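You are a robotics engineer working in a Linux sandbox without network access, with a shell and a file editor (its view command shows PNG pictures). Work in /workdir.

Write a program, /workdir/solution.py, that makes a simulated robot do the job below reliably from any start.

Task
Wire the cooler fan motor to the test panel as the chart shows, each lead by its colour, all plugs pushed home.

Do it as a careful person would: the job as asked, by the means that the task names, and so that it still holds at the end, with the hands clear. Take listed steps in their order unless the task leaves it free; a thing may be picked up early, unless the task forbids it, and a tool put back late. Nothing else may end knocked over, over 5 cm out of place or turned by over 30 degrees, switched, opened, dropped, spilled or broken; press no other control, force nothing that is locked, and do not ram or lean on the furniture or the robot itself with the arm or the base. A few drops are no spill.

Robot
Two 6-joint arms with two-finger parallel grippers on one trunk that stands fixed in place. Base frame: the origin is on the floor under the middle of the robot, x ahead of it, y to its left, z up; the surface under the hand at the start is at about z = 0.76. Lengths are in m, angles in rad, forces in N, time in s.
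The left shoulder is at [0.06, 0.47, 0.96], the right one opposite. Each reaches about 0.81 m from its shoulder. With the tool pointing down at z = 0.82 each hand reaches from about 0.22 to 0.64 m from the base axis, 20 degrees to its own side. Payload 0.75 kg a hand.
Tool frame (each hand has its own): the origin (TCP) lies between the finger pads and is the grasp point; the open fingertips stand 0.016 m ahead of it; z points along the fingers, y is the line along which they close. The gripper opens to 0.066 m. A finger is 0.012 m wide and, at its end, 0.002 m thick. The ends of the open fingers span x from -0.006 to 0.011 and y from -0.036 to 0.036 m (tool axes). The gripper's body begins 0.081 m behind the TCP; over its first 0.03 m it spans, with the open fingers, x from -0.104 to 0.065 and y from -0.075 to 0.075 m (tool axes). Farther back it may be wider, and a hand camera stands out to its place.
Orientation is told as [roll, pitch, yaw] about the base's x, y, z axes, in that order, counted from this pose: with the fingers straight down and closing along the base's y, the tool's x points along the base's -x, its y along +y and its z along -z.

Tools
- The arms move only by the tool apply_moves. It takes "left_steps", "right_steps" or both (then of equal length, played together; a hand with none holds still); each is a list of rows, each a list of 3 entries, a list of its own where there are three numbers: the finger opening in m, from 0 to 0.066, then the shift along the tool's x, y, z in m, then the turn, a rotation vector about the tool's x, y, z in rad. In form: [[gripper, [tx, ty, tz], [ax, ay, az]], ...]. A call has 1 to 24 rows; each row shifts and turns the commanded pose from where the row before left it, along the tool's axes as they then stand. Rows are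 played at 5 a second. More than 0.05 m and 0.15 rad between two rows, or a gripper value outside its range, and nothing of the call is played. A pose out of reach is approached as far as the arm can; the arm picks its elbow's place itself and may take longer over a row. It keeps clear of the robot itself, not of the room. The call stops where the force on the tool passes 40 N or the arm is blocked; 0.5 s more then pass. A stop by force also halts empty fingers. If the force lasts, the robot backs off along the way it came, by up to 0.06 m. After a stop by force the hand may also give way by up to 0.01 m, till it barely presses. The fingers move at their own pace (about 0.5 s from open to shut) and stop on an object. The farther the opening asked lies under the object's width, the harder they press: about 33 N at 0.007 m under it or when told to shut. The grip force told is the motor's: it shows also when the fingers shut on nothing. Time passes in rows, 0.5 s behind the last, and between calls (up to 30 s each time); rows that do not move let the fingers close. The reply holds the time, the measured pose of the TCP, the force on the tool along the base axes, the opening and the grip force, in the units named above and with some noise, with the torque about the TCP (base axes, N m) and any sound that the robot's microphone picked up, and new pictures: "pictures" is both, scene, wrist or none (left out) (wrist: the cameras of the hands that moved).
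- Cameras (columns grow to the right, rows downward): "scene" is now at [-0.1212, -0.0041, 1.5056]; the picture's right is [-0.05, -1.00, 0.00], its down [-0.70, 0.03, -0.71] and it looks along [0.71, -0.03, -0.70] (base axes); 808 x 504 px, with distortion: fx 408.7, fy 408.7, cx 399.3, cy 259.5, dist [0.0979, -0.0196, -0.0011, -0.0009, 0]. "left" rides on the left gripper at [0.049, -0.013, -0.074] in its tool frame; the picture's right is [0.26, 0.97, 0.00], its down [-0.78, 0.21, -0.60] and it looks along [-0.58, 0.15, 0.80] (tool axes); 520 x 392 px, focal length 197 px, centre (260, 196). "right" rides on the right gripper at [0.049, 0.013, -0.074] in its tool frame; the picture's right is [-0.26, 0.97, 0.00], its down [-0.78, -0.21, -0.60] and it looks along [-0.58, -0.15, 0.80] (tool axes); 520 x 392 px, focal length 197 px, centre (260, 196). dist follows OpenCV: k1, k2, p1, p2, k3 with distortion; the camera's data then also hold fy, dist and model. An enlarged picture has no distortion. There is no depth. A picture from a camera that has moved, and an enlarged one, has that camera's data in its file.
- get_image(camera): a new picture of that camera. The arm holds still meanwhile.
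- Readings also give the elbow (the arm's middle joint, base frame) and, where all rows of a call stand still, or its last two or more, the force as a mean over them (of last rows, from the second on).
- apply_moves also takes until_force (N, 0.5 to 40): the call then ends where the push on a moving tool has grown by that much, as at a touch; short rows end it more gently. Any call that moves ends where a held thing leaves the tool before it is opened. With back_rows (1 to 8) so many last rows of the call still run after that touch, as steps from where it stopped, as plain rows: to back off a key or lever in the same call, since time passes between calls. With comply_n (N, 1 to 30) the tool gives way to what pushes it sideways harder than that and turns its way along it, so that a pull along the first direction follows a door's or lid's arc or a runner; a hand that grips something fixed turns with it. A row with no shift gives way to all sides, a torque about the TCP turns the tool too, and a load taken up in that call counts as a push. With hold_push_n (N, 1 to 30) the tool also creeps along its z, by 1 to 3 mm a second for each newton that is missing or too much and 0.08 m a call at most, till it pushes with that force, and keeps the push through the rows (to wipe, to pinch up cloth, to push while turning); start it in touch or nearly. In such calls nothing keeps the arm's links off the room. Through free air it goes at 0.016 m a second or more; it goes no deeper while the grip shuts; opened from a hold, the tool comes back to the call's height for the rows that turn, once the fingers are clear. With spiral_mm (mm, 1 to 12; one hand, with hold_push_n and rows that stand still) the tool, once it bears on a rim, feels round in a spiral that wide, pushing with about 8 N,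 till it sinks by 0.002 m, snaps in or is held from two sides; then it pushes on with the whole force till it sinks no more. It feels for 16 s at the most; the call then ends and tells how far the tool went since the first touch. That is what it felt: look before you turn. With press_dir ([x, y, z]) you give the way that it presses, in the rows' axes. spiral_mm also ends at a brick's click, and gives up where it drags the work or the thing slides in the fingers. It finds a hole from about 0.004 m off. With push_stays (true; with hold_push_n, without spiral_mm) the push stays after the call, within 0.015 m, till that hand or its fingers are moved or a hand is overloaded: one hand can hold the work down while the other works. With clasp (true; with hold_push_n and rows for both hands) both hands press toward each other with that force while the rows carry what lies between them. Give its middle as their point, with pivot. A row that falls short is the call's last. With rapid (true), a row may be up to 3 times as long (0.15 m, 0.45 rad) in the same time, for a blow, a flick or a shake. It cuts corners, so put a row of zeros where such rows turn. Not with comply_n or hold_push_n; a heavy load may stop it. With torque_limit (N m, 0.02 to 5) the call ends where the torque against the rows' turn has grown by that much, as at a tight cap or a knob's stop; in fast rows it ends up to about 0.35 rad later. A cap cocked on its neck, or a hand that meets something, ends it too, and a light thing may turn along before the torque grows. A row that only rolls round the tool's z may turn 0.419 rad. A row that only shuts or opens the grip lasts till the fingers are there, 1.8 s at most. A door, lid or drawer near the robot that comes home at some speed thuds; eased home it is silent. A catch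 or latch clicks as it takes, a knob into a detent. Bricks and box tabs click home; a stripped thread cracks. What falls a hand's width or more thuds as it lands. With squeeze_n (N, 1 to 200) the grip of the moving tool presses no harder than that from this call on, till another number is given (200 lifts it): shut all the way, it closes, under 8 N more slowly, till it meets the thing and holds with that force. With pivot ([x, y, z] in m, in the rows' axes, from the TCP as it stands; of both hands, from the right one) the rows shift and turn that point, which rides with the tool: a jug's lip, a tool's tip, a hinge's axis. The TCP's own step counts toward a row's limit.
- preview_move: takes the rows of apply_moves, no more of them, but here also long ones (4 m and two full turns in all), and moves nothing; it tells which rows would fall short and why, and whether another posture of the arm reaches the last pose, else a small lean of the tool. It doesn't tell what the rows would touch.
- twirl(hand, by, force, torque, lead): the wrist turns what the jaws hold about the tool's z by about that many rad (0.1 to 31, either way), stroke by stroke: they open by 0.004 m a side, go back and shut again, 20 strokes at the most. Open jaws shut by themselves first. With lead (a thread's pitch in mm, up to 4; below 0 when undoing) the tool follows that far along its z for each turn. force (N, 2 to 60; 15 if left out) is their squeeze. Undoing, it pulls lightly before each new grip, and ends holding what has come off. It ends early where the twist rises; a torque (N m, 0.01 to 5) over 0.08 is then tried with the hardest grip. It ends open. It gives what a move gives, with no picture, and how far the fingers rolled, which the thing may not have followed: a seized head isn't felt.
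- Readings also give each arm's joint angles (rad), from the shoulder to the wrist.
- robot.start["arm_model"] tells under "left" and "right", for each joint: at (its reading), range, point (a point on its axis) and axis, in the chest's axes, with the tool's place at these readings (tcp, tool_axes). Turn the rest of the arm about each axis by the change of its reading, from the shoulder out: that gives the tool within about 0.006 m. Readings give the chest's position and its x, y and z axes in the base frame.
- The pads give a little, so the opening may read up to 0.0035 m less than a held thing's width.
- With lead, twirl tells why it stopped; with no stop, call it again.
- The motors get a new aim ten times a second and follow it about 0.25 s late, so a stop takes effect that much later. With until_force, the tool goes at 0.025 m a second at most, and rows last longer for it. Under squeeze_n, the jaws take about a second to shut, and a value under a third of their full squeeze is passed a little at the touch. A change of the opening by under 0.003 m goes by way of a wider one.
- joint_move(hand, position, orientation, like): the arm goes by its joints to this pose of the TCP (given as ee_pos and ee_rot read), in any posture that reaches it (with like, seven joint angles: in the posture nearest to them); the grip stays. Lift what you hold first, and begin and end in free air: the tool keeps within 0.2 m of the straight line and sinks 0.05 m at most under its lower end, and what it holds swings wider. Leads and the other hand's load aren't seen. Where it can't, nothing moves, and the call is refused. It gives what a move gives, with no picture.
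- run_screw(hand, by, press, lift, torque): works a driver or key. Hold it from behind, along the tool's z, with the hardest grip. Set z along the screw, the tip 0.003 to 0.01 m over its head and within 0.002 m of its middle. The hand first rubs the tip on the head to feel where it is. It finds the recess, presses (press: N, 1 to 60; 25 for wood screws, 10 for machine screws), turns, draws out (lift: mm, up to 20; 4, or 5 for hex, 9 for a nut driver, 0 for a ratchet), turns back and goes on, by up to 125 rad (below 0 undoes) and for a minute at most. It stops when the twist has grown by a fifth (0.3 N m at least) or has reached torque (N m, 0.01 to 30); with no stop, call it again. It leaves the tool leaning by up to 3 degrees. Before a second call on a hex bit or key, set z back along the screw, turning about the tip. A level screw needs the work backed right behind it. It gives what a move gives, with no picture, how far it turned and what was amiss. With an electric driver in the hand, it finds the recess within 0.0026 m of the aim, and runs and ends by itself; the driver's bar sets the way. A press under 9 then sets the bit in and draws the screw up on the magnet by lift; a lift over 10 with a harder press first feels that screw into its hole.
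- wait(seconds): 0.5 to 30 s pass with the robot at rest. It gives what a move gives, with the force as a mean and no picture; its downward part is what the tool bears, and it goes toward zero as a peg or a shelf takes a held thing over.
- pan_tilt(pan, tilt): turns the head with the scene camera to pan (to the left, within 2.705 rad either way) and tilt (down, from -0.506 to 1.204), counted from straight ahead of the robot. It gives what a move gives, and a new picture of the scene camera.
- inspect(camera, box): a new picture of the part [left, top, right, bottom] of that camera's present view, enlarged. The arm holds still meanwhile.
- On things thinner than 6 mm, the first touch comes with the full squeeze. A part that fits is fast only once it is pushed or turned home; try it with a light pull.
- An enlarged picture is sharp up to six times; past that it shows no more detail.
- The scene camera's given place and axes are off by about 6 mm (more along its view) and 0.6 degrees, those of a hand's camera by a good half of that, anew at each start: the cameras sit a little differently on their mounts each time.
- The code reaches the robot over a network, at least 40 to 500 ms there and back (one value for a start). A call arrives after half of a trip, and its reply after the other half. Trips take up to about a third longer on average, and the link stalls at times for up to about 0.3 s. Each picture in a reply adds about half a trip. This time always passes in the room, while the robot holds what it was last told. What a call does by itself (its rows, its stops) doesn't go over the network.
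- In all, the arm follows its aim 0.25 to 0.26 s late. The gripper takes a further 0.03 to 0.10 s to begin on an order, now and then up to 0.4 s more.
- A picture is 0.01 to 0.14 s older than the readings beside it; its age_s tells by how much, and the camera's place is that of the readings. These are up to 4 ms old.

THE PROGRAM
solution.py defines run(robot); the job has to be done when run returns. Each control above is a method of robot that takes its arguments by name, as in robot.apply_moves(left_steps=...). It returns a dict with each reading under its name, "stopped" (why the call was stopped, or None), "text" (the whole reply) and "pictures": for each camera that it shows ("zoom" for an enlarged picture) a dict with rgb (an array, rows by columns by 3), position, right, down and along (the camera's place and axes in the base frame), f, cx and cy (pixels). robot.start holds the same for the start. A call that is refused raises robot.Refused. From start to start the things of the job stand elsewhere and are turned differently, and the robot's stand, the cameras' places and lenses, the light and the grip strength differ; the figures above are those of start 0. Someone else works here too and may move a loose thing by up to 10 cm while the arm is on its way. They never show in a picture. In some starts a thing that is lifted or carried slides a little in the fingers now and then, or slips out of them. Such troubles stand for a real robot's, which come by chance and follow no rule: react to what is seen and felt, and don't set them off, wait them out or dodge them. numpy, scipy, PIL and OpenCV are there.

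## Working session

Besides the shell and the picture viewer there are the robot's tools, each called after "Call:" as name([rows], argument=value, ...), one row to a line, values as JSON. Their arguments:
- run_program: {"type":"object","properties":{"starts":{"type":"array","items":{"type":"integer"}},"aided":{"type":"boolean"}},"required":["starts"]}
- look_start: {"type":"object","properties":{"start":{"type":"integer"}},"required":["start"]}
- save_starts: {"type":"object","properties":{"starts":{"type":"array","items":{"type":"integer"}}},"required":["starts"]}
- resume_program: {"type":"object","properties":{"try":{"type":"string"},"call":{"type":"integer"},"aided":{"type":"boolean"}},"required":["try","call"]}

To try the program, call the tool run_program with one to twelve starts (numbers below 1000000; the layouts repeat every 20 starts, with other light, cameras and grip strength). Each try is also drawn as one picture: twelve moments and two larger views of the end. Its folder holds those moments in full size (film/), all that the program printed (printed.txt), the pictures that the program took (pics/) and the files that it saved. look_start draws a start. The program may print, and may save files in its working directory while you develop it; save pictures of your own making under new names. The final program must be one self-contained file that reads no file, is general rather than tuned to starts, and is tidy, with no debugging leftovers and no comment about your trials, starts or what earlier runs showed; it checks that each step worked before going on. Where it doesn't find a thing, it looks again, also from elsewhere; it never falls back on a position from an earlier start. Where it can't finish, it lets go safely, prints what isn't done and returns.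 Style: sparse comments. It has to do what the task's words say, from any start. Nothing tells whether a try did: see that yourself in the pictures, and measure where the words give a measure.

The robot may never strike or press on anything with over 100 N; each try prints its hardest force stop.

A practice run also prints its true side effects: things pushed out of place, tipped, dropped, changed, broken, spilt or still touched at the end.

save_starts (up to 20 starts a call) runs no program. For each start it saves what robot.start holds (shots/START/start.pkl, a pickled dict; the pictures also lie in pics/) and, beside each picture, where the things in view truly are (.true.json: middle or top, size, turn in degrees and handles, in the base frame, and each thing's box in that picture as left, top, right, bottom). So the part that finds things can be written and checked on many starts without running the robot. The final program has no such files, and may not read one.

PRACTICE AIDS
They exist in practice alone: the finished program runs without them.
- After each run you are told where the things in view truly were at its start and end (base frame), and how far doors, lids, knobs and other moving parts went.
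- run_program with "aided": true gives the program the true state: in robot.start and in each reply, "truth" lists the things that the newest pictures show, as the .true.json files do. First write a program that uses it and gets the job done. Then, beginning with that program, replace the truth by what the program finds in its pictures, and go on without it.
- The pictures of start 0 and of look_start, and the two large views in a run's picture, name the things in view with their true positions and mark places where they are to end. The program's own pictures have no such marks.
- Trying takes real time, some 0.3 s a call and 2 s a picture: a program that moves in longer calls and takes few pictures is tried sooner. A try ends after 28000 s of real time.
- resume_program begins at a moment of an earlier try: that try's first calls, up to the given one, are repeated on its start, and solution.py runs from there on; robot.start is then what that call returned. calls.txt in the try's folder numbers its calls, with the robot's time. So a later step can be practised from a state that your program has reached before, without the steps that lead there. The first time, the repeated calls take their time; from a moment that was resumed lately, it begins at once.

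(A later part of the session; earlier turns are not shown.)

Call:
run_program(starts=[164,165,166,167,168,169,170,171,172,173,174,175])

```text
start 164: the program ran to its end; ended at 707 s after 429 calls; force stops 0; side effects: none; picture: runs/026_start164/film.png
truly, at the start (base frame, m): red test lead middle [0.422, -0.425, 0.763]; red banana plug middle [0.396, -0.332, 0.766], turned 1.0 degrees; red banana plug middle [0.44, -0.33, 0.766], turned 1.0 degrees; yellow test lead middle [0.501, 0.351, 0.762]; yellow banana plug middle [0.415, 0.238, 0.766], turned -28.0 degrees; yellow banana plug middle [0.453, 0.217, 0.766], turned -29.0 degrees; blue test lead middle [0.384, 0.242, 0.765]; blue banana plug middle [0.406, 0.123, 0.766], turned 21.0 degrees; blue banana plug middle [0.446, 0.141, 0.766], turned 21.0 degrees; black test lead middle [0.608, -0.461, 0.763]; black banana plug middle [0.559, -0.369, 0.766], turned 21.0 degrees; black banana plug middle [0.6, -0.353, 0.766], turned 21.0 degrees; wiring chart middle [0.574, -0.14, 0.926], turned -96.0 degrees; cooler fan motor middle [0.569, 0.1, 0.843], turned -94.0 degrees; fan test panel middle [0.554, -0.138, 0.797], turned -96.0 degrees; green motor cover middle [0.725, 0.025, 0.778], turned 90.0 degrees
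truly, at the end (base frame, m): red test lead middle [0.379, -0.204, 0.787]; red banana plug middle [0.473, -0.192, 0.802], turned -93.0 degrees; red banana plug middle [0.469, -0.234, 0.802], turned -115.0 degrees; yellow test lead middle [0.373, 0.008, 0.775]; yellow banana plug middle [0.477, -0.15, 0.802], turned -98.0 degrees; yellow banana plug middle [0.495, 0.145, 0.802], turned 98.0 degrees; blue test lead middle [0.383, 0.016, 0.787]; blue banana plug middle [0.483, -0.109, 0.802], turned -96.0 degrees; blue banana plug middle [0.492, 0.105, 0.802], turned 148.0 degrees; black test lead middle [0.39, 0.028, 0.786]; black banana plug middle [0.489, 0.065, 0.802], turned 142.0 degrees; black banana plug middle [0.492, -0.026, 0.802], turned 83.0 degrees

start 165: the program ran to its end; ended at 509 s after 369 calls; force stops 0; side effects: none; picture: runs/026_start165/film.png
truly, at the start (base frame, m): red test lead middle [0.354, -0.327, 0.763]; red banana plug middle [0.348, -0.23, 0.766], turned -11.0 degrees; red banana plug middle [0.392, -0.238, 0.766], turned -11.0 degrees; yellow test lead middle [0.463, 0.398, 0.766]; yellow banana plug middle [0.362, 0.301, 0.766], turned -36.0 degrees; yellow banana plug middle [0.397, 0.275, 0.766], turned -37.0 degrees; blue test lead middle [0.401, 0.462, 0.762]; blue banana plug middle [0.451, 0.352, 0.766], turned 35.0 degrees; blue banana plug middle [0.487, 0.377, 0.766], turned 32.0 degrees; black test lead middle [0.418, -0.41, 0.763]; black banana plug middle [0.447, -0.308, 0.766], turned -29.0 degrees; black banana plug middle [0.486, -0.328, 0.766], turned -29.0 degrees; wiring chart middle [0.525, -0.044, 0.926], turned -80.0 degrees; fan test panel middle [0.505, -0.048, 0.797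], turned -80.0 degrees; cooler fan motor middle [0.512, 0.187, 0.843], turned -83.0 degrees; binding thread reel middle [0.605, -0.38, 0.785], turned 90.0 degrees
truly, at the end (base frame, m): red test lead middle [0.356, -0.163, 0.784]; red banana plug middle [0.442, -0.123, 0.802], turned -74.0 degrees; red banana plug middle [0.451, -0.165, 0.801], turned -70.0 degrees; yellow test lead middle [0.319, 0.064, 0.777]; yellow banana plug middle [0.436, -0.082, 0.802], turned -80.0 degrees; yellow banana plug middle [0.43, 0.217, 0.802], turned -109.0 degrees; blue test lead middle [0.329, 0.067, 0.782]; blue banana plug middle [0.428, -0.04, 0.802], turned -80.0 degrees; blue banana plug middle [0.435, 0.177, 0.802], turned -100.0 degrees; black test lead middle [0.327, 0.086, 0.788]; black banana plug middle [0.44, 0.137, 0.802], turned 174.0 degrees; black banana plug middle [0.413, 0.042, 0.802], turned 99.0 degrees; oil can middle [0.6, -0.51, 0.853], turned 90.0 degrees; binding thread reel middle [0.605, -0.38, 0.785], turned 90.0 degrees

start 166: the program ran to its end; ended at 582 s after 410 calls; force stops 0; side effects: none; picture: runs/026_start166/film.png
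truly, at the start (base frame, m): red test lead middle [0.331, -0.378, 0.763]; red banana plug middle [0.307, -0.284, 0.766], turned -1.0 degrees; red banana plug middle [0.351, -0.283, 0.766], turned -1.0 degrees; yellow test lead middle [0.411, 0.431, 0.762]; yellow banana plug middle [0.313, 0.33, 0.766], turned -36.0 degrees; yellow banana plug middle [0.348, 0.304, 0.766], turned -31.0 degrees; blue test lead middle [0.478, 0.459, 0.764]; blue banana plug middle [0.459, 0.34, 0.766], turned -6.0 degrees; blue banana plug middle [0.494, 0.339, 0.766], turned 1.0 degrees; black test lead middle [0.497, -0.343, 0.763]; black banana plug middle [0.471, -0.24, 0.766], turned 1.0 degrees; black banana plug middle [0.515, -0.238, 0.766], turned 1.0 degrees; wiring chart middle [0.483, -0.034, 0.926], turned -86.0 degrees; fan test panel middle [0.463, -0.036, 0.797], turned -86.0 degrees; cooler fan motor middle [0.465, 0.185, 0.843], turned -90.0 degrees; binding thread reel middle [0.555, -0.38, 0.785], turned 90.0 degrees
truly, at the end (base frame, m): red test lead middle [0.303, -0.133, 0.785]; red banana plug middle [0.394, -0.104, 0.802], turned 74.0 degrees; red banana plug middle [0.397, -0.147, 0.802], turned -23.0 degrees; yellow test lead middle [0.283, 0.089, 0.797]; yellow banana plug middle [0.391, -0.062, 0.802], turned 88.0 degrees; yellow banana plug middle [0.387, 0.225, 0.802], turned 103.0 degrees; blue test lead middle [0.292, 0.098, 0.794]; blue banana plug middle [0.387, -0.02, 0.802], turned -86.0 degrees; blue banana plug middle [0.387, 0.185, 0.802], turned -101.0 degrees; black test lead middle [0.283, 0.1, 0.787]; black banana plug middle [0.388, 0.145, 0.801], turned -70.0 degrees; black banana plug middle [0.381, 0.063, 0.802], turned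 93.0 degrees; oil can middle [0.55, -0.51, 0.853], turned 90.0 degrees; binding thread reel middle [0.555, -0.38, 0.785], turned 90.0 degrees; cooler fan motor middle [0.465, 0.185, 0.843], turned -90.0 degrees
truly, parts that move: grey motor shaft turns from 0 (shut) to 360 (open) degrees: 0.1 at the start, 0.1 to 0.1 on the way, 0.1 at the end

start 167: the program ran to its end; ended at 483 s after 353 calls; force stops 0; side effects: none; picture: runs/026_start167/film.png
truly, at the start (base frame, m): red test lead middle [0.385, -0.371, 0.763]; red banana plug middle [0.366, -0.276, 0.766], turned -4.0 degrees; red banana plug middle [0.41, -0.277, 0.766], turned -4.0 degrees; yellow test lead middle [0.417, 0.366, 0.762]; yellow banana plug middle [0.354, 0.239, 0.766], turned -19.0 degrees; yellow banana plug middle [0.396, 0.226, 0.766], turned -19.0 degrees; blue test lead middle [0.537, 0.437, 0.762]; blue banana plug middle [0.473, 0.333, 0.766], turned -22.0 degrees; blue banana plug middle [0.514, 0.317, 0.766], turned -22.0 degrees; black test lead middle [0.562, -0.366, 0.763]; black banana plug middle [0.578, -0.261, 0.766], turned -22.0 degrees; black banana plug middle [0.619, -0.276, 0.766], turned -22.0 degrees; wiring chart middle [0.503, -0.039, 0.926], turned -78.0 degrees; cooler fan motor middle [0.502, 0.198, 0.843], turned -98.0 degrees; fan test panel middle [0.484, -0.043, 0.797], turned -78.0 degrees; green motor cover middle [0.675, 0.125, 0.778], turned 90.0 degrees
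truly, at the end (base frame, m): red test lead middle [0.337, -0.16, 0.785]; red banana plug middle [0.423, -0.12, 0.802], turned -72.0 degrees; red banana plug middle [0.431, -0.161, 0.802], turned -74.0 degrees; yellow test lead middle [0.328, 0.085, 0.783]; yellow banana plug middle [0.431, 0.248, 0.802], turned 94.0 degrees; yellow banana plug middle [0.415, -0.078, 0.802], turned 101.0 degrees; blue test lead middle [0.323, 0.088, 0.778]; blue banana plug middle [0.407, -0.037, 0.802], turned -89.0 degrees; blue banana plug middle [0.426, 0.209, 0.802], turned -100.0 degrees; black test lead middle [0.309, 0.112, 0.785]; black banana plug middle [0.42, 0.169, 0.802], turned 160.0 degrees; black banana plug middle [0.39, 0.045, 0.802], turned 100.0 degrees; oil can middle [0.6, -0.51, 0.853], turned 90.0 degrees; cooler fan motor middle [0.502, 0.198, 0.843], turned -98.0 degrees; binding thread reel middle [0.605, -0.38, 0.785], turned 90.0 degrees
truly, parts that move: grey motor shaft turns from 0 (shut) to 360 (open) degrees: 0.1 at the start, 0.1 to 0.1 on the way, 0.1 at the end

start 168: the program ran to its end; ended at 589 s after 389 calls; force stops 0; side effects: none; picture: runs/026_start168/film.png
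truly, at the start (base frame, m): red test lead middle [0.4, -0.41, 0.763]; red banana plug middle [0.335, -0.338, 0.766], turned 28.0 degrees; red banana plug middle [0.373, -0.316, 0.766], turned 28.0 degrees; yellow test lead middle [0.397, 0.283, 0.762]; yellow banana plug middle [0.349, 0.15, 0.766], turned -12.0 degrees; yellow banana plug middle [0.392, 0.142, 0.766], turned -12.0 degrees; blue test lead middle [0.459, 0.415, 0.762]; blue banana plug middle [0.462, 0.294, 0.766], turned 11.0 degrees; blue banana plug middle [0.505, 0.303, 0.766], turned 11.0 degrees; black test lead middle [0.619, -0.447, 0.763]; black banana plug middle [0.546, -0.369, 0.766], turned 29.0 degrees; black banana plug middle [0.584, -0.347, 0.766], turned 29.0 degrees; cooler fan motor middle [0.525, 0.148, 0.843], turned -95.0 degrees; wiring chart middle [0.553, -0.096, 0.926], turned -89.0 degrees; fan test panel middle [0.534, -0.096, 0.797], turned -89.0 degrees; green motor cover middle [0.675, 0.075, 0.778], turned 90.0 degrees
truly, at the end (base frame, m): red test lead middle [0.368, -0.185, 0.785]; red banana plug middle [0.461, -0.161, 0.802], turned -22.0 degrees; red banana plug middle [0.461, -0.203, 0.801], turned -75.0 degrees; yellow test lead middle [0.353, 0.047, 0.796]; yellow banana plug middle [0.459, -0.119, 0.802], turned -84.0 degrees; yellow banana plug middle [0.45, 0.194, 0.802], turned 108.0 degrees; blue test lead middle [0.359, 0.054, 0.792]; blue banana plug middle [0.459, -0.077, 0.802], turned -89.0 degrees; blue banana plug middle [0.447, 0.155, 0.802], turned 77.0 degrees; black test lead middle [0.35, 0.057, 0.788]; black banana plug middle [0.443, 0.115, 0.802], turned -98.0 degrees; black banana plug middle [0.456, 0.007, 0.802], turned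 91.0 degrees; oil can middle [0.6, -0.561, 0.853], turned 90.0 degrees; binding thread reel middle [0.605, -0.43, 0.785], turned 90.0 degrees

start 169: the program ran to its end; ended at 687 s after 513 calls; force stops 1, the hardest at 40 N; side effects: none; picture: runs/026_start169/film.png
truly, at the start (base frame, m): red test lead middle [0.298, -0.473, 0.763]; red banana plug middle [0.25, -0.389, 0.766], turned 15.0 degrees; red banana plug middle [0.292, -0.376, 0.766], turned 15.0 degrees; yellow test lead middle [0.295, 0.193, 0.762]; yellow banana plug middle [0.258, 0.057, 0.766], turned -7.0 degrees; yellow banana plug middle [0.302, 0.052, 0.766], turned -7.0 degrees; blue test lead middle [0.42, 0.378, 0.762]; blue banana plug middle [0.389, 0.261, 0.766], turned -6.0 degrees; blue banana plug middle [0.432, 0.257, 0.766], turned -6.0 degrees; black test lead middle [0.389, -0.45, 0.763]; black banana plug middle [0.415, -0.347, 0.766], turned -27.0 degrees; black banana plug middle [0.455, -0.367, 0.766], turned -27.0 degrees; cooler fan motor middle [0.406, 0.088, 0.843], turned -102.0 degrees; wiring chart middle [0.41, -0.147, 0.926], turned -85.0 degrees; fan test panel middle [0.39, -0.148, 0.797], turned -85.0 degrees; green motor cover middle [0.575, 0.025, 0.778], turned 90.0 degrees
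truly, at the end (base frame, m): red test lead middle [0.258, -0.237, 0.786]; red banana plug middle [0.35, -0.211, 0.802], turned -86.0 degrees; red banana plug middle [0.351, -0.253, 0.802], turned 4.0 degrees; yellow test lead middle [0.273, -0.01, 0.781]; yellow banana plug middle [0.372, 0.136, 0.802], turned 115.0 degrees; yellow banana plug middle [0.347, -0.169, 0.802], turned -116.0 degrees; blue test lead middle [0.257, 0.002, 0.789]; blue banana plug middle [0.346, -0.127, 0.802], turned -88.0 degrees; blue banana plug middle [0.364, 0.097, 0.802], turned 105.0 degrees; black test lead middle [0.249, 0.014, 0.787]; black banana plug middle [0.355, 0.057, 0.802], turned -84.0 degrees; black banana plug middle [0.342, -0.044, 0.802], turned 57.0 degrees; binding thread reel middle [0.505, -0.48, 0.785], turned 90.0 degrees; oil can middle [0.5, -0.61, 0.853], turned 90.0 degrees; wiring chart middle [0.437, -0.145, 0.926], turned -87.0 degrees; fan test panel middle [0.421, -0.145, 0.797], turned -87.0 degrees
truly, parts that move: grey motor shaft turns from 0 (shut) to 360 (open) degrees: 0.1 at the start, 0.1 to 0.1 on the way, 0.1 at the end

start 170: the program ran to its end; ended at 727 s after 492 calls; force stops 0; side effects: none; picture: runs/026_start170/film.png
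truly, at the start (base frame, m): red test lead middle [0.319, -0.45, 0.763]; red banana plug middle [0.285, -0.358, 0.766], turned 6.0 degrees; red banana plug middle [0.328, -0.353, 0.766], turned 6.0 degrees; yellow test lead middle [0.292, 0.259, 0.762]; yellow banana plug middle [0.223, 0.136, 0.766], turned -21.0 degrees; yellow banana plug middle [0.265, 0.12, 0.766], turned -21.0 degrees; blue test lead middle [0.471, 0.415, 0.762]; blue banana plug middle [0.403, 0.32, 0.766], turned -35.0 degrees; blue banana plug middle [0.439, 0.295, 0.766], turned -35.0 degrees; black test lead middle [0.456, -0.461, 0.763]; black banana plug middle [0.458, -0.357, 0.766], turned -9.0 degrees; black banana plug middle [0.501, -0.363, 0.766], turned -8.0 degrees; wiring chart middle [0.426, -0.11, 0.926], turned -86.0 degrees; cooler fan motor middle [0.401, 0.117, 0.843], turned -95.0 degrees; fan test panel middle [0.407, -0.112, 0.797], turned -86.0 degrees; green motor cover middle [0.575, 0.075, 0.778], turned 90.0 degrees
truly, at the end (base frame, m): red test lead middle [0.256, -0.194, 0.785]; red banana plug middle [0.349, -0.173, 0.802], turned -86.0 degrees; red banana plug middle [0.349, -0.215, 0.802], turned 53.0 degrees; yellow test lead middle [0.245, 0.031, 0.795]; yellow banana plug middle [0.349, -0.13, 0.802], turned -87.0 degrees; yellow banana plug middle [0.364, 0.161, 0.802], turned -159.0 degrees; blue test lead middle [0.257, 0.028, 0.794]; blue banana plug middle [0.349, -0.088, 0.802], turned -90.0 degrees; blue banana plug middle [0.359, 0.121, 0.802], turned 87.0 degrees; black test lead middle [0.25, 0.036, 0.788]; black banana plug middle [0.355, 0.081, 0.802], turned 51.0 degrees; black banana plug middle [0.348, -0.005, 0.802], turned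 -33.0 degrees; oil can middle [0.5, -0.56, 0.853], turned 90.0 degrees; binding thread reel middle [0.505, -0.43, 0.785], turned 90.0 degrees; wiring chart middle [0.441, -0.109, 0.926], turned -90.0 degrees; blue lead wire middle [0.571, -0.52, 0.761]
truly, parts that move: grey motor shaft turns from 0 (shut) to 360 (open) degrees: 0.1 at the start, 0.1 to 0.1 on the way, 0.1 at the end

start 171: the program ran to its end; ended at 620 s after 426 calls; force stops 0; side effects: none; picture: runs/026_start171/film.png
truly, at the start (base frame, m): red test lead middle [0.333, -0.4, 0.763]; red banana plug middle [0.279, -0.319, 0.766], turned 19.0 degrees; red banana plug middle [0.32, -0.304, 0.766], turned 19.0 degrees; yellow test lead middle [0.298, 0.283, 0.762]; yellow banana plug middle [0.273, 0.144, 0.766], turned -2.0 degrees; yellow banana plug middle [0.317, 0.143, 0.766], turned -2.0 degrees; blue test lead middle [0.451, 0.412, 0.762]; blue banana plug middle [0.387, 0.308, 0.766], turned -22.0 degrees; blue banana plug middle [0.428, 0.292, 0.766], turned -22.0 degrees; black test lead middle [0.556, -0.427, 0.763]; black banana plug middle [0.487, -0.347, 0.766], turned 27.0 degrees; black banana plug middle [0.525, -0.326, 0.766], turned 27.0 degrees; wiring chart middle [0.497, -0.129, 0.926], turned -89.0 degrees; cooler fan motor middle [0.442, 0.109, 0.843], turned -86.0 degrees; fan test panel middle [0.478, -0.13, 0.797], turned -89.0 degrees; binding thread reel middle [0.555, -0.43, 0.785], turned 90.0 degrees
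truly, at the end (base frame, m): red test lead middle [0.312, -0.217, 0.784]; red banana plug middle [0.404, -0.194, 0.802], turned -86.0 degrees; red banana plug middle [0.405, -0.236, 0.801], turned -80.0 degrees; yellow test lead middle [0.293, -0.01, 0.781]; yellow banana plug middle [0.374, 0.145, 0.802], turned 95.0 degrees; yellow banana plug middle [0.402, -0.152, 0.802], turned -90.0 degrees; blue test lead middle [0.285, -0.01, 0.78]; blue banana plug middle [0.403, -0.11, 0.802], turned -130.0 degrees; blue banana plug middle [0.376, 0.105, 0.802], turned 109.0 degrees; black test lead middle [0.29, 0.007, 0.784]; black banana plug middle [0.378, 0.065, 0.802], turned -66.0 degrees; black banana plug middle [0.4, -0.026, 0.802], turned 89.0 degrees; oil can middle [0.55, -0.56, 0.853], turned 90.0 degrees; binding thread reel middle [0.555, -0.43, 0.785], turned 90.0 degrees; wiring chart middle [0.497, -0.129, 0.926], turned -89.0 degrees

start 172: the program ran to its end; ended at 653 s after 391 calls; force stops 0; side effects: none; picture: runs/026_start172/film.png
truly, at the start (base frame, m): red test lead middle [0.364, -0.352, 0.763]; red banana plug middle [0.32, -0.265, 0.766], turned 12.0 degrees; red banana plug middle [0.363, -0.255, 0.766], turned 12.0 degrees; yellow test lead middle [0.341, 0.46, 0.762]; yellow banana plug middle [0.376, 0.323, 0.766], turned 23.0 degrees; yellow banana plug middle [0.416, 0.34, 0.766], turned 23.0 degrees; blue test lead middle [0.53, 0.47, 0.762]; blue banana plug middle [0.497, 0.353, 0.766], turned -6.0 degrees; blue banana plug middle [0.541, 0.349, 0.766], turned -6.0 degrees; black test lead middle [0.493, -0.353, 0.763]; black banana plug middle [0.527, -0.253, 0.766], turned -32.0 degrees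; black banana plug middle [0.565, -0.275, 0.766], turned -32.0 degrees; cooler fan motor middle [0.508, 0.198, 0.843], turned -89.0 degrees; wiring chart middle [0.532, -0.057, 0.926], turned -95.0 degrees; fan test panel middle [0.513, -0.055, 0.797], turned -95.0 degrees; green motor cover middle [0.675, 0.125, 0.778], turned 90.0 degrees
truly, at the end (base frame, m): red test lead middle [0.337, -0.123, 0.786]; red banana plug middle [0.431, -0.11, 0.802], turned -64.0 degrees; red banana plug middle [0.428, -0.152, 0.802], turned 72.0 degrees; yellow test lead middle [0.321, 0.086, 0.78]; yellow banana plug middle [0.436, -0.069, 0.802], turned -95.0 degrees; yellow banana plug middle [0.43, 0.235, 0.802], turned 172.0 degrees; blue test lead middle [0.333, 0.093, 0.791]; blue banana plug middle [0.441, -0.027, 0.802], turned -96.0 degrees; blue banana plug middle [0.431, 0.196, 0.802], turned -118.0 degrees; black test lead middle [0.34, 0.097, 0.786]; black banana plug middle [0.432, 0.155, 0.802], turned -88.0 degrees; black banana plug middle [0.448, 0.056, 0.802], turned -95.0 degrees; oil can middle [0.6, -0.51, 0.853], turned 90.0 degrees; cooler fan motor middle [0.508, 0.198, 0.843], turned -89.0 degrees; binding thread reel middle [0.605, -0.38, 0.785], turned 90.0 degrees
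truly, parts that move: grey motor shaft turns from 0 (shut) to 360 (open) degrees: 0.1 at the start, 0.1 to 0.1 on the way, 0.1 at the end
the black plug sits badly in the fingers

start 173: the program ran to its end; ended at 754 s after 466 calls; force stops 0; side effects: none; picture: runs/026_start173/film.png
truly, at the start (base frame, m): red test lead middle [0.274, -0.39, 0.763]; red banana plug middle [0.269, -0.293, 0.766], turned -12.0 degrees; red banana plug middle [0.312, -0.301, 0.766], turned -12.0 degrees; yellow test lead middle [0.305, 0.463, 0.762]; yellow banana plug middle [0.258, 0.33, 0.766], turned -11.0 degrees; yellow banana plug middle [0.301, 0.322, 0.766], turned -11.0 degrees; blue test lead middle [0.429, 0.456, 0.762]; blue banana plug middle [0.407, 0.336, 0.766], turned -1.0 degrees; blue banana plug middle [0.451, 0.336, 0.766], turned -1.0 degrees; black test lead middle [0.373, -0.346, 0.763]; black banana plug middle [0.363, -0.24, 0.766], turned -8.0 degrees; black banana plug middle [0.407, -0.245, 0.766], turned -8.0 degrees; wiring chart middle [0.426, -0.037, 0.926], turned -86.0 degrees; fan test panel middle [0.406, -0.038, 0.797], turned -86.0 degrees; cooler fan motor middle [0.4, 0.204, 0.843], turned -84.0 degrees; binding thread reel middle [0.505, -0.38, 0.785], turned 90.0 degrees
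truly, at the end (base frame, m): red test lead middle [0.254, -0.121, 0.785]; red banana plug middle [0.346, -0.098, 0.802], turned -86.0 degrees; red banana plug middle [0.347, -0.14, 0.802], turned 36.0 degrees; yellow test lead middle [0.231, 0.087, 0.776]; yellow banana plug middle [0.347, -0.056, 0.802], turned -163.0 degrees; yellow banana plug middle [0.346, 0.239, 0.802], turned 146.0 degrees; blue test lead middle [0.249, 0.1, 0.793]; blue banana plug middle [0.346, -0.014, 0.802], turned -91.0 degrees; blue banana plug middle [0.351, 0.2, 0.802], turned 104.0 degrees; black test lead middle [0.249, 0.109, 0.787]; black banana plug middle [0.355, 0.16, 0.802], turned -84.0 degrees; black banana plug middle [0.346, 0.07, 0.802], turned 89.0 degrees; oil can middle [0.5, -0.51, 0.853], turned 90.0 degrees; binding thread reel middle [0.505, -0.38, 0.785], turned 90.0 degrees; cooler fan motor middle [0.428, 0.207, 0.843], turned -84.0 degrees; blue lead wire middle [0.571, -0.47, 0.761]
truly, parts that move: grey motor shaft turns from 0 (shut) to 360 (open) degrees: 0.1 at the start, 0.1 to 0.1 on the way, 0.1 at the end

start 174: the program ran to its end; ended at 644 s after 462 calls; force stops 0; side effects: none; picture: runs/026_start174/film.png
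truly, at the start (base frame, m): red test lead middle [0.286, -0.412, 0.763]; red banana plug middle [0.244, -0.324, 0.766], turned 11.0 degrees; red banana plug middle [0.287, -0.315, 0.766], turned 11.0 degrees; yellow test lead middle [0.242, 0.371, 0.762]; yellow banana plug middle [0.226, 0.23, 0.766], turned 1.0 degrees; yellow banana plug middle [0.27, 0.232, 0.766], turned 1.0 degrees; blue test lead middle [0.42, 0.415, 0.762]; blue banana plug middle [0.356, 0.312, 0.766], turned -23.0 degrees; blue banana plug middle [0.397, 0.295, 0.766], turned -23.0 degrees; black test lead middle [0.416, -0.397, 0.763]; black banana plug middle [0.376, -0.298, 0.766], turned 8.0 degrees; black banana plug middle [0.42, -0.29, 0.766], turned 9.0 degrees; cooler fan motor middle [0.389, 0.135, 0.843], turned -87.0 degrees; wiring chart middle [0.427, -0.101, 0.926], turned -90.0 degrees; fan test panel middle [0.407, -0.101, 0.797], turned -90.0 degrees; green motor cover middle [0.575, 0.075, 0.778], turned 90.0 degrees
truly, at the end (base frame, m): red test lead middle [0.253, -0.183, 0.786]; red banana plug middle [0.347, -0.163, 0.802], turned -89.0 degrees; red banana plug middle [0.346, -0.205, 0.802], turned 42.0 degrees; yellow test lead middle [0.252, 0.034, 0.796]; yellow banana plug middle [0.347, -0.121, 0.802], turned -52.0 degrees; yellow banana plug middle [0.344, 0.173, 0.802], turned 100.0 degrees; blue test lead middle [0.261, 0.05, 0.795]; blue banana plug middle [0.346, -0.079, 0.802], turned -90.0 degrees; blue banana plug middle [0.347, 0.133, 0.802], turned 79.0 degrees; black test lead middle [0.247, 0.045, 0.785]; black banana plug middle [0.348, 0.093, 0.802], turned -87.0 degrees; black banana plug middle [0.348, 0.005, 0.802], turned 89.0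 degrees; oil can middle [0.5, -0.56, 0.853], turned 90.0 degrees; binding thread reel middle [0.505, -0.43, 0.785], turned 90.0 degrees; wiring chart middle [0.439, -0.101, 0.926], turned -90.0 degrees; cooler fan motor middle [0.423, 0.137, 0.843], turned -87.0 degrees

start 175: the program ran to its end; ended at 719 s after 545 calls; force stops 0; side effects: none; picture: runs/026_start175/film.png
truly, at the start (base frame, m): red test lead middle [0.268, -0.363, 0.763]; red banana plug middle [0.302, -0.272, 0.766], turned -35.0 degrees; red banana plug middle [0.338, -0.296, 0.766], turned -35.0 degrees; yellow test lead middle [0.415, 0.452, 0.762]; yellow banana plug middle [0.328, 0.34, 0.766], turned -30.0 degrees; yellow banana plug middle [0.366, 0.319, 0.766], turned -29.0 degrees; blue test lead middle [0.511, 0.46, 0.764]; blue banana plug middle [0.462, 0.352, 0.766], turned 150.0 degrees; blue banana plug middle [0.504, 0.344, 0.766], turned -92.0 degrees; black test lead middle [0.502, -0.403, 0.763]; black banana plug middle [0.498, -0.297, 0.766], turned -11.0 degrees; black banana plug middle [0.541, -0.305, 0.766], turned -11.0 degrees; wiring chart middle [0.457, -0.043, 0.926], turned -96.0 degrees; cooler fan motor middle [0.458, 0.204, 0.843], turned -95.0 degrees; fan test panel middle [0.437, -0.041, 0.797], turned -96.0 degrees; green motor cover middle [0.625, 0.125, 0.778], turned 90.0 degrees
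truly, at the end (base frame, m): red test lead middle [0.261, -0.116, 0.786]; red banana plug middle [0.355, -0.101, 0.802], turned -75.0 degrees; red banana plug middle [0.352, -0.142, 0.802], turned 71.0 degrees; yellow test lead middle [0.267, 0.109, 0.773]; yellow banana plug middle [0.358, -0.058, 0.802], turned -93.0 degrees; yellow banana plug middle [0.384, 0.251, 0.802], turned 91.0 degrees; blue test lead middle [0.287, 0.104, 0.785]; blue banana plug middle [0.361, -0.016, 0.802], turned -92.0 degrees; blue banana plug middle [0.38, 0.211, 0.802], turned 83.0 degrees; black test lead middle [0.273, 0.126, 0.781]; black banana plug middle [0.377, 0.171, 0.802], turned -147.0 degrees; black banana plug middle [0.367, 0.067, 0.802], turned 85.0 degrees; oil can middle [0.55, -0.51, 0.853], turned 90.0 degrees; cooler fan motor middle [0.458, 0.204, 0.843], turned -95.0 degrees; binding thread reel middle [0.555, -0.38, 0.785], turned 90.0 degrees
truly, parts that move: grey motor shaft turns from 0 (shut) to 360 (open) degrees: 0.1 at the start, 0.1 to 0.1 on the way, 0.1 at the end
```

```bash
cd /workdir && ls runs/026_start169 && ls runs/026_start169/pics | tail -8 && ls runs/026_start169/film | tail -4 && head -c 600 runs/026_start169/calls.txt; echo; grep -n -i "stop" runs/026_start169/calls.txt | head; for d in runs/026_*; do cmp $d/solution.py solution.py; echo "$d: $(cat $d/printed.txt)"; done
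cat > /tmp/depth.py <<'EOF'
import numpy as np
# panel plugs L, IN, OUT, 2.5uF, N; motor plugs COM, START, RUN; a true pose where the reply gave one (or the unit was not pushed)
D = {
164: ([(469,-234),(473,-192),(477,-150),(483,-109),(492,-26)], [(489,65),(492,105),(495,145)], ('p',554,-138), (569,100)),
165: ([(451,-165),(442,-123),(436,-82),(428,-40),(413,42)], [(440,137),(435,177),(430,217)], ('p',505,-48), (512,187)),
166: ([(397,-147),(394,-104),(391,-62),(387,-20),(381,63)], [(388,145),(387,185),(387,225)], ('p',463,-36), (465,185)),
167: ([(431,-161),(423,-120),(415,-78),(407,-37),(390,45)], [(420,169),(426,209),(431,248)], ('p',484,-43), (502,198)),
168: ([(461,-203),(461,-161),(459,-119),(459,-77),(456,7)], [(443,115),(447,155),(450,194)], ('p',534,-96), (525,148)),
169: ([(351,-253),(350,-211),(347,-169),(346,-127),(342,-44)], [(355,57),(364,97),(372,136)], ('p',421,-145), None),
170: ([(349,-215),(349,-173),(349,-130),(349,-88),(348,-5)], [(355,81),(359,121),(364,161)], ('c',441,-109), None),
171: ([(405,-236),(404,-194),(402,-152),(403,-110),(400,-26)], [(378,65),(376,105),(374,145)], ('c',497,-129), None),
172: ([(428,-152),(431,-110),(436,-69),(441,-27),(448,56)], [(432,155),(431,196),(430,235)], ('p',513,-55), (508,198)),
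173: ([(347,-140),(346,-98),(347,-56),(346,-14),(346,70)], [(355,160),(351,200),(346,239)], None, (428,207)),
174: ([(346,-205),(347,-163),(347,-121),(346,-79),(348,5)], [(348,93),(347,133),(344,173)], ('c',439,-101), (423,137)),
175: ([(352,-142),(355,-101),(358,-58),(361,-16),(367,67)], [(377,171),(380,211),(384,251)], None, (458,204)),
}
for s, (P, M, p, m) in D.items():
    out = []
    for pts, ref, home in ((P, p and p[1:], p and (74.7 if p[0] == 'p' else 94.2)), (M, m, 77.2)):
        pts = np.array(pts, float); c = pts.mean(0); n = np.linalg.svd(pts - c)[2][1]; n *= np.sign(n[0])
        out.append('off line %.1f' % np.abs((pts - c) @ n).max() + (' out by %s' % np.round((ref - pts) @ n - home, 1) if ref else ''))
    print(s, 'panel:', out[0], '| motor:', out[1])
EOF
python3 /tmp/depth.py
```

```text
calls.txt
film
film.png
pics
printed.txt
solution.py
528_zoom.json
528_zoom.png
560_zoom.json
560_zoom.png
561_zoom.json
561_zoom.png
562_zoom.json
562_zoom.png
08_386s.png
09_483s.png
10_629s.png
11_687s.png
1 4.1 s apply_moves
2 6.1 s apply_moves
3 7.3 s pan_tilt
4 7.5 s inspect
5 7.7 s inspect
6 7.8 s inspect
7 13.2 s apply_moves
8 13.4 s get_image
9 16.1 s apply_moves
10 16.1 s get_image
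11 18.2 s apply_moves
12 18.3 s get_image
13 23.2 s apply_moves
14 27.0 s apply_moves
15 27.1 s get_image
16 31.2 s apply_moves
17 31.3 s get_image
18 34.0 s apply_moves
19 34.1 s get_image
20 38.2 s apply_moves
21 38.3 s inspect
22 38.4 s inspect
23 38.6 s inspect
24 44.7 s apply_moves
25 47.7 s apply_moves
26 48.8 s apply_moves
27 49.8 s apply_moves
28 50.8 s apply_moves
29 51.8 s apply_moves
30 52.8 s apply_
runs/026_start164: 
runs/026_start165: 
runs/026_start166: 
runs/026_start167: 
runs/026_start168: 
runs/026_start169: 
runs/026_start170: 
runs/026_start171: 
runs/026_start172: the black plug sits badly in the fingers
runs/026_start173: 
runs/026_start174: 
runs/026_start175: 
164 panel: off line 0.9 out by [-1.  -0.2  0.5 -0.9 -0.6] | motor: off line 0.0 out by [-0. -0. -0.]
165 panel: off line 0.9 out by [-0.7  0.7 -0.7 -0.4 -0.2] | motor: off line 0.0 out by [0.4 0.4 0.4]
166 panel: off line 0.4 out by [-0.3 -0.7 -0.9 -0.2 -0.6] | motor: off line 0.3 out by [0.3 0.8 0.3]
167 panel: off line 0.4 out by [ 0.3  0.1 -0.2 -0.3  0.4] | motor: off line 0.3 out by [ 0.  -0.4  0. ]
168 panel: off line 0.6 out by [ 0.9 -0.1  0.8 -0.2  0.8] | motor: off line 0.3 out by [1.6 1.1 1.6]
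169 panel: off line 0.6 out by [-0.  -0.9  0.3 -0.6 -0.2] | motor: off line 0.3
170 panel: off line 0.4 out by [-1.7 -1.9 -2.1 -2.3 -1.7] | motor: off line 0.3
171 panel: off line 1.0 out by [ 0.2  0.2  1.3 -0.6  0.5] | motor: off line 0.0
172 panel: off line 0.9 out by [ 0.3  1.5  0.5 -0.3  1. ] | motor: off line 0.0 out by [-0.1 -0.2 -0.1]
173 panel: off line 0.6 | motor: off line 0.4 out by [0.6 0.1 0.7]
174 panel: off line 1.0 out by [-1.9 -2.6 -2.3 -1.1 -2.5] | motor: off line 0.7 out by [-0.1 -1.1 -0.1]
175 panel: off line 0.1 | motor: off line 0.3 out by [0.6 1.1 0.6]
```

```bash
cd /workdir && cat > dev/end2.py <<'EOF'
import sys, glob, cv2, numpy as np
ims = []
for d in sorted(glob.glob('runs/%s_*' % sys.argv[1])):
    z = sorted(glob.glob(d + '/pics/*_zoom.png'), key=lambda f: int(f.split('/')[-1].split('_')[0]))
    im = cv2.imread(z[-3]); im = cv2.resize(im, (640, 400), interpolation=cv2.INTER_AREA)
    cv2.putText(im, d.split('start')[1], (4, 22), 0, 0.7, (0, 255, 0), 2); ims.append(im)
while len(ims) % 3: ims.append(0 * ims[0])
cv2.imwrite('pics/ends_%s.png' % sys.argv[1], np.vstack([np.hstack(ims[i:i + 3]) for i in range(0, len(ims), 3)]))
EOF
mkdir -p pics && python3 dev/end2.py 026 && ls -la pics/ends_026.png
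```

```text
-rw-r--r-- 1 agent agent 3994346 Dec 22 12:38 pics/ends_026.png
```

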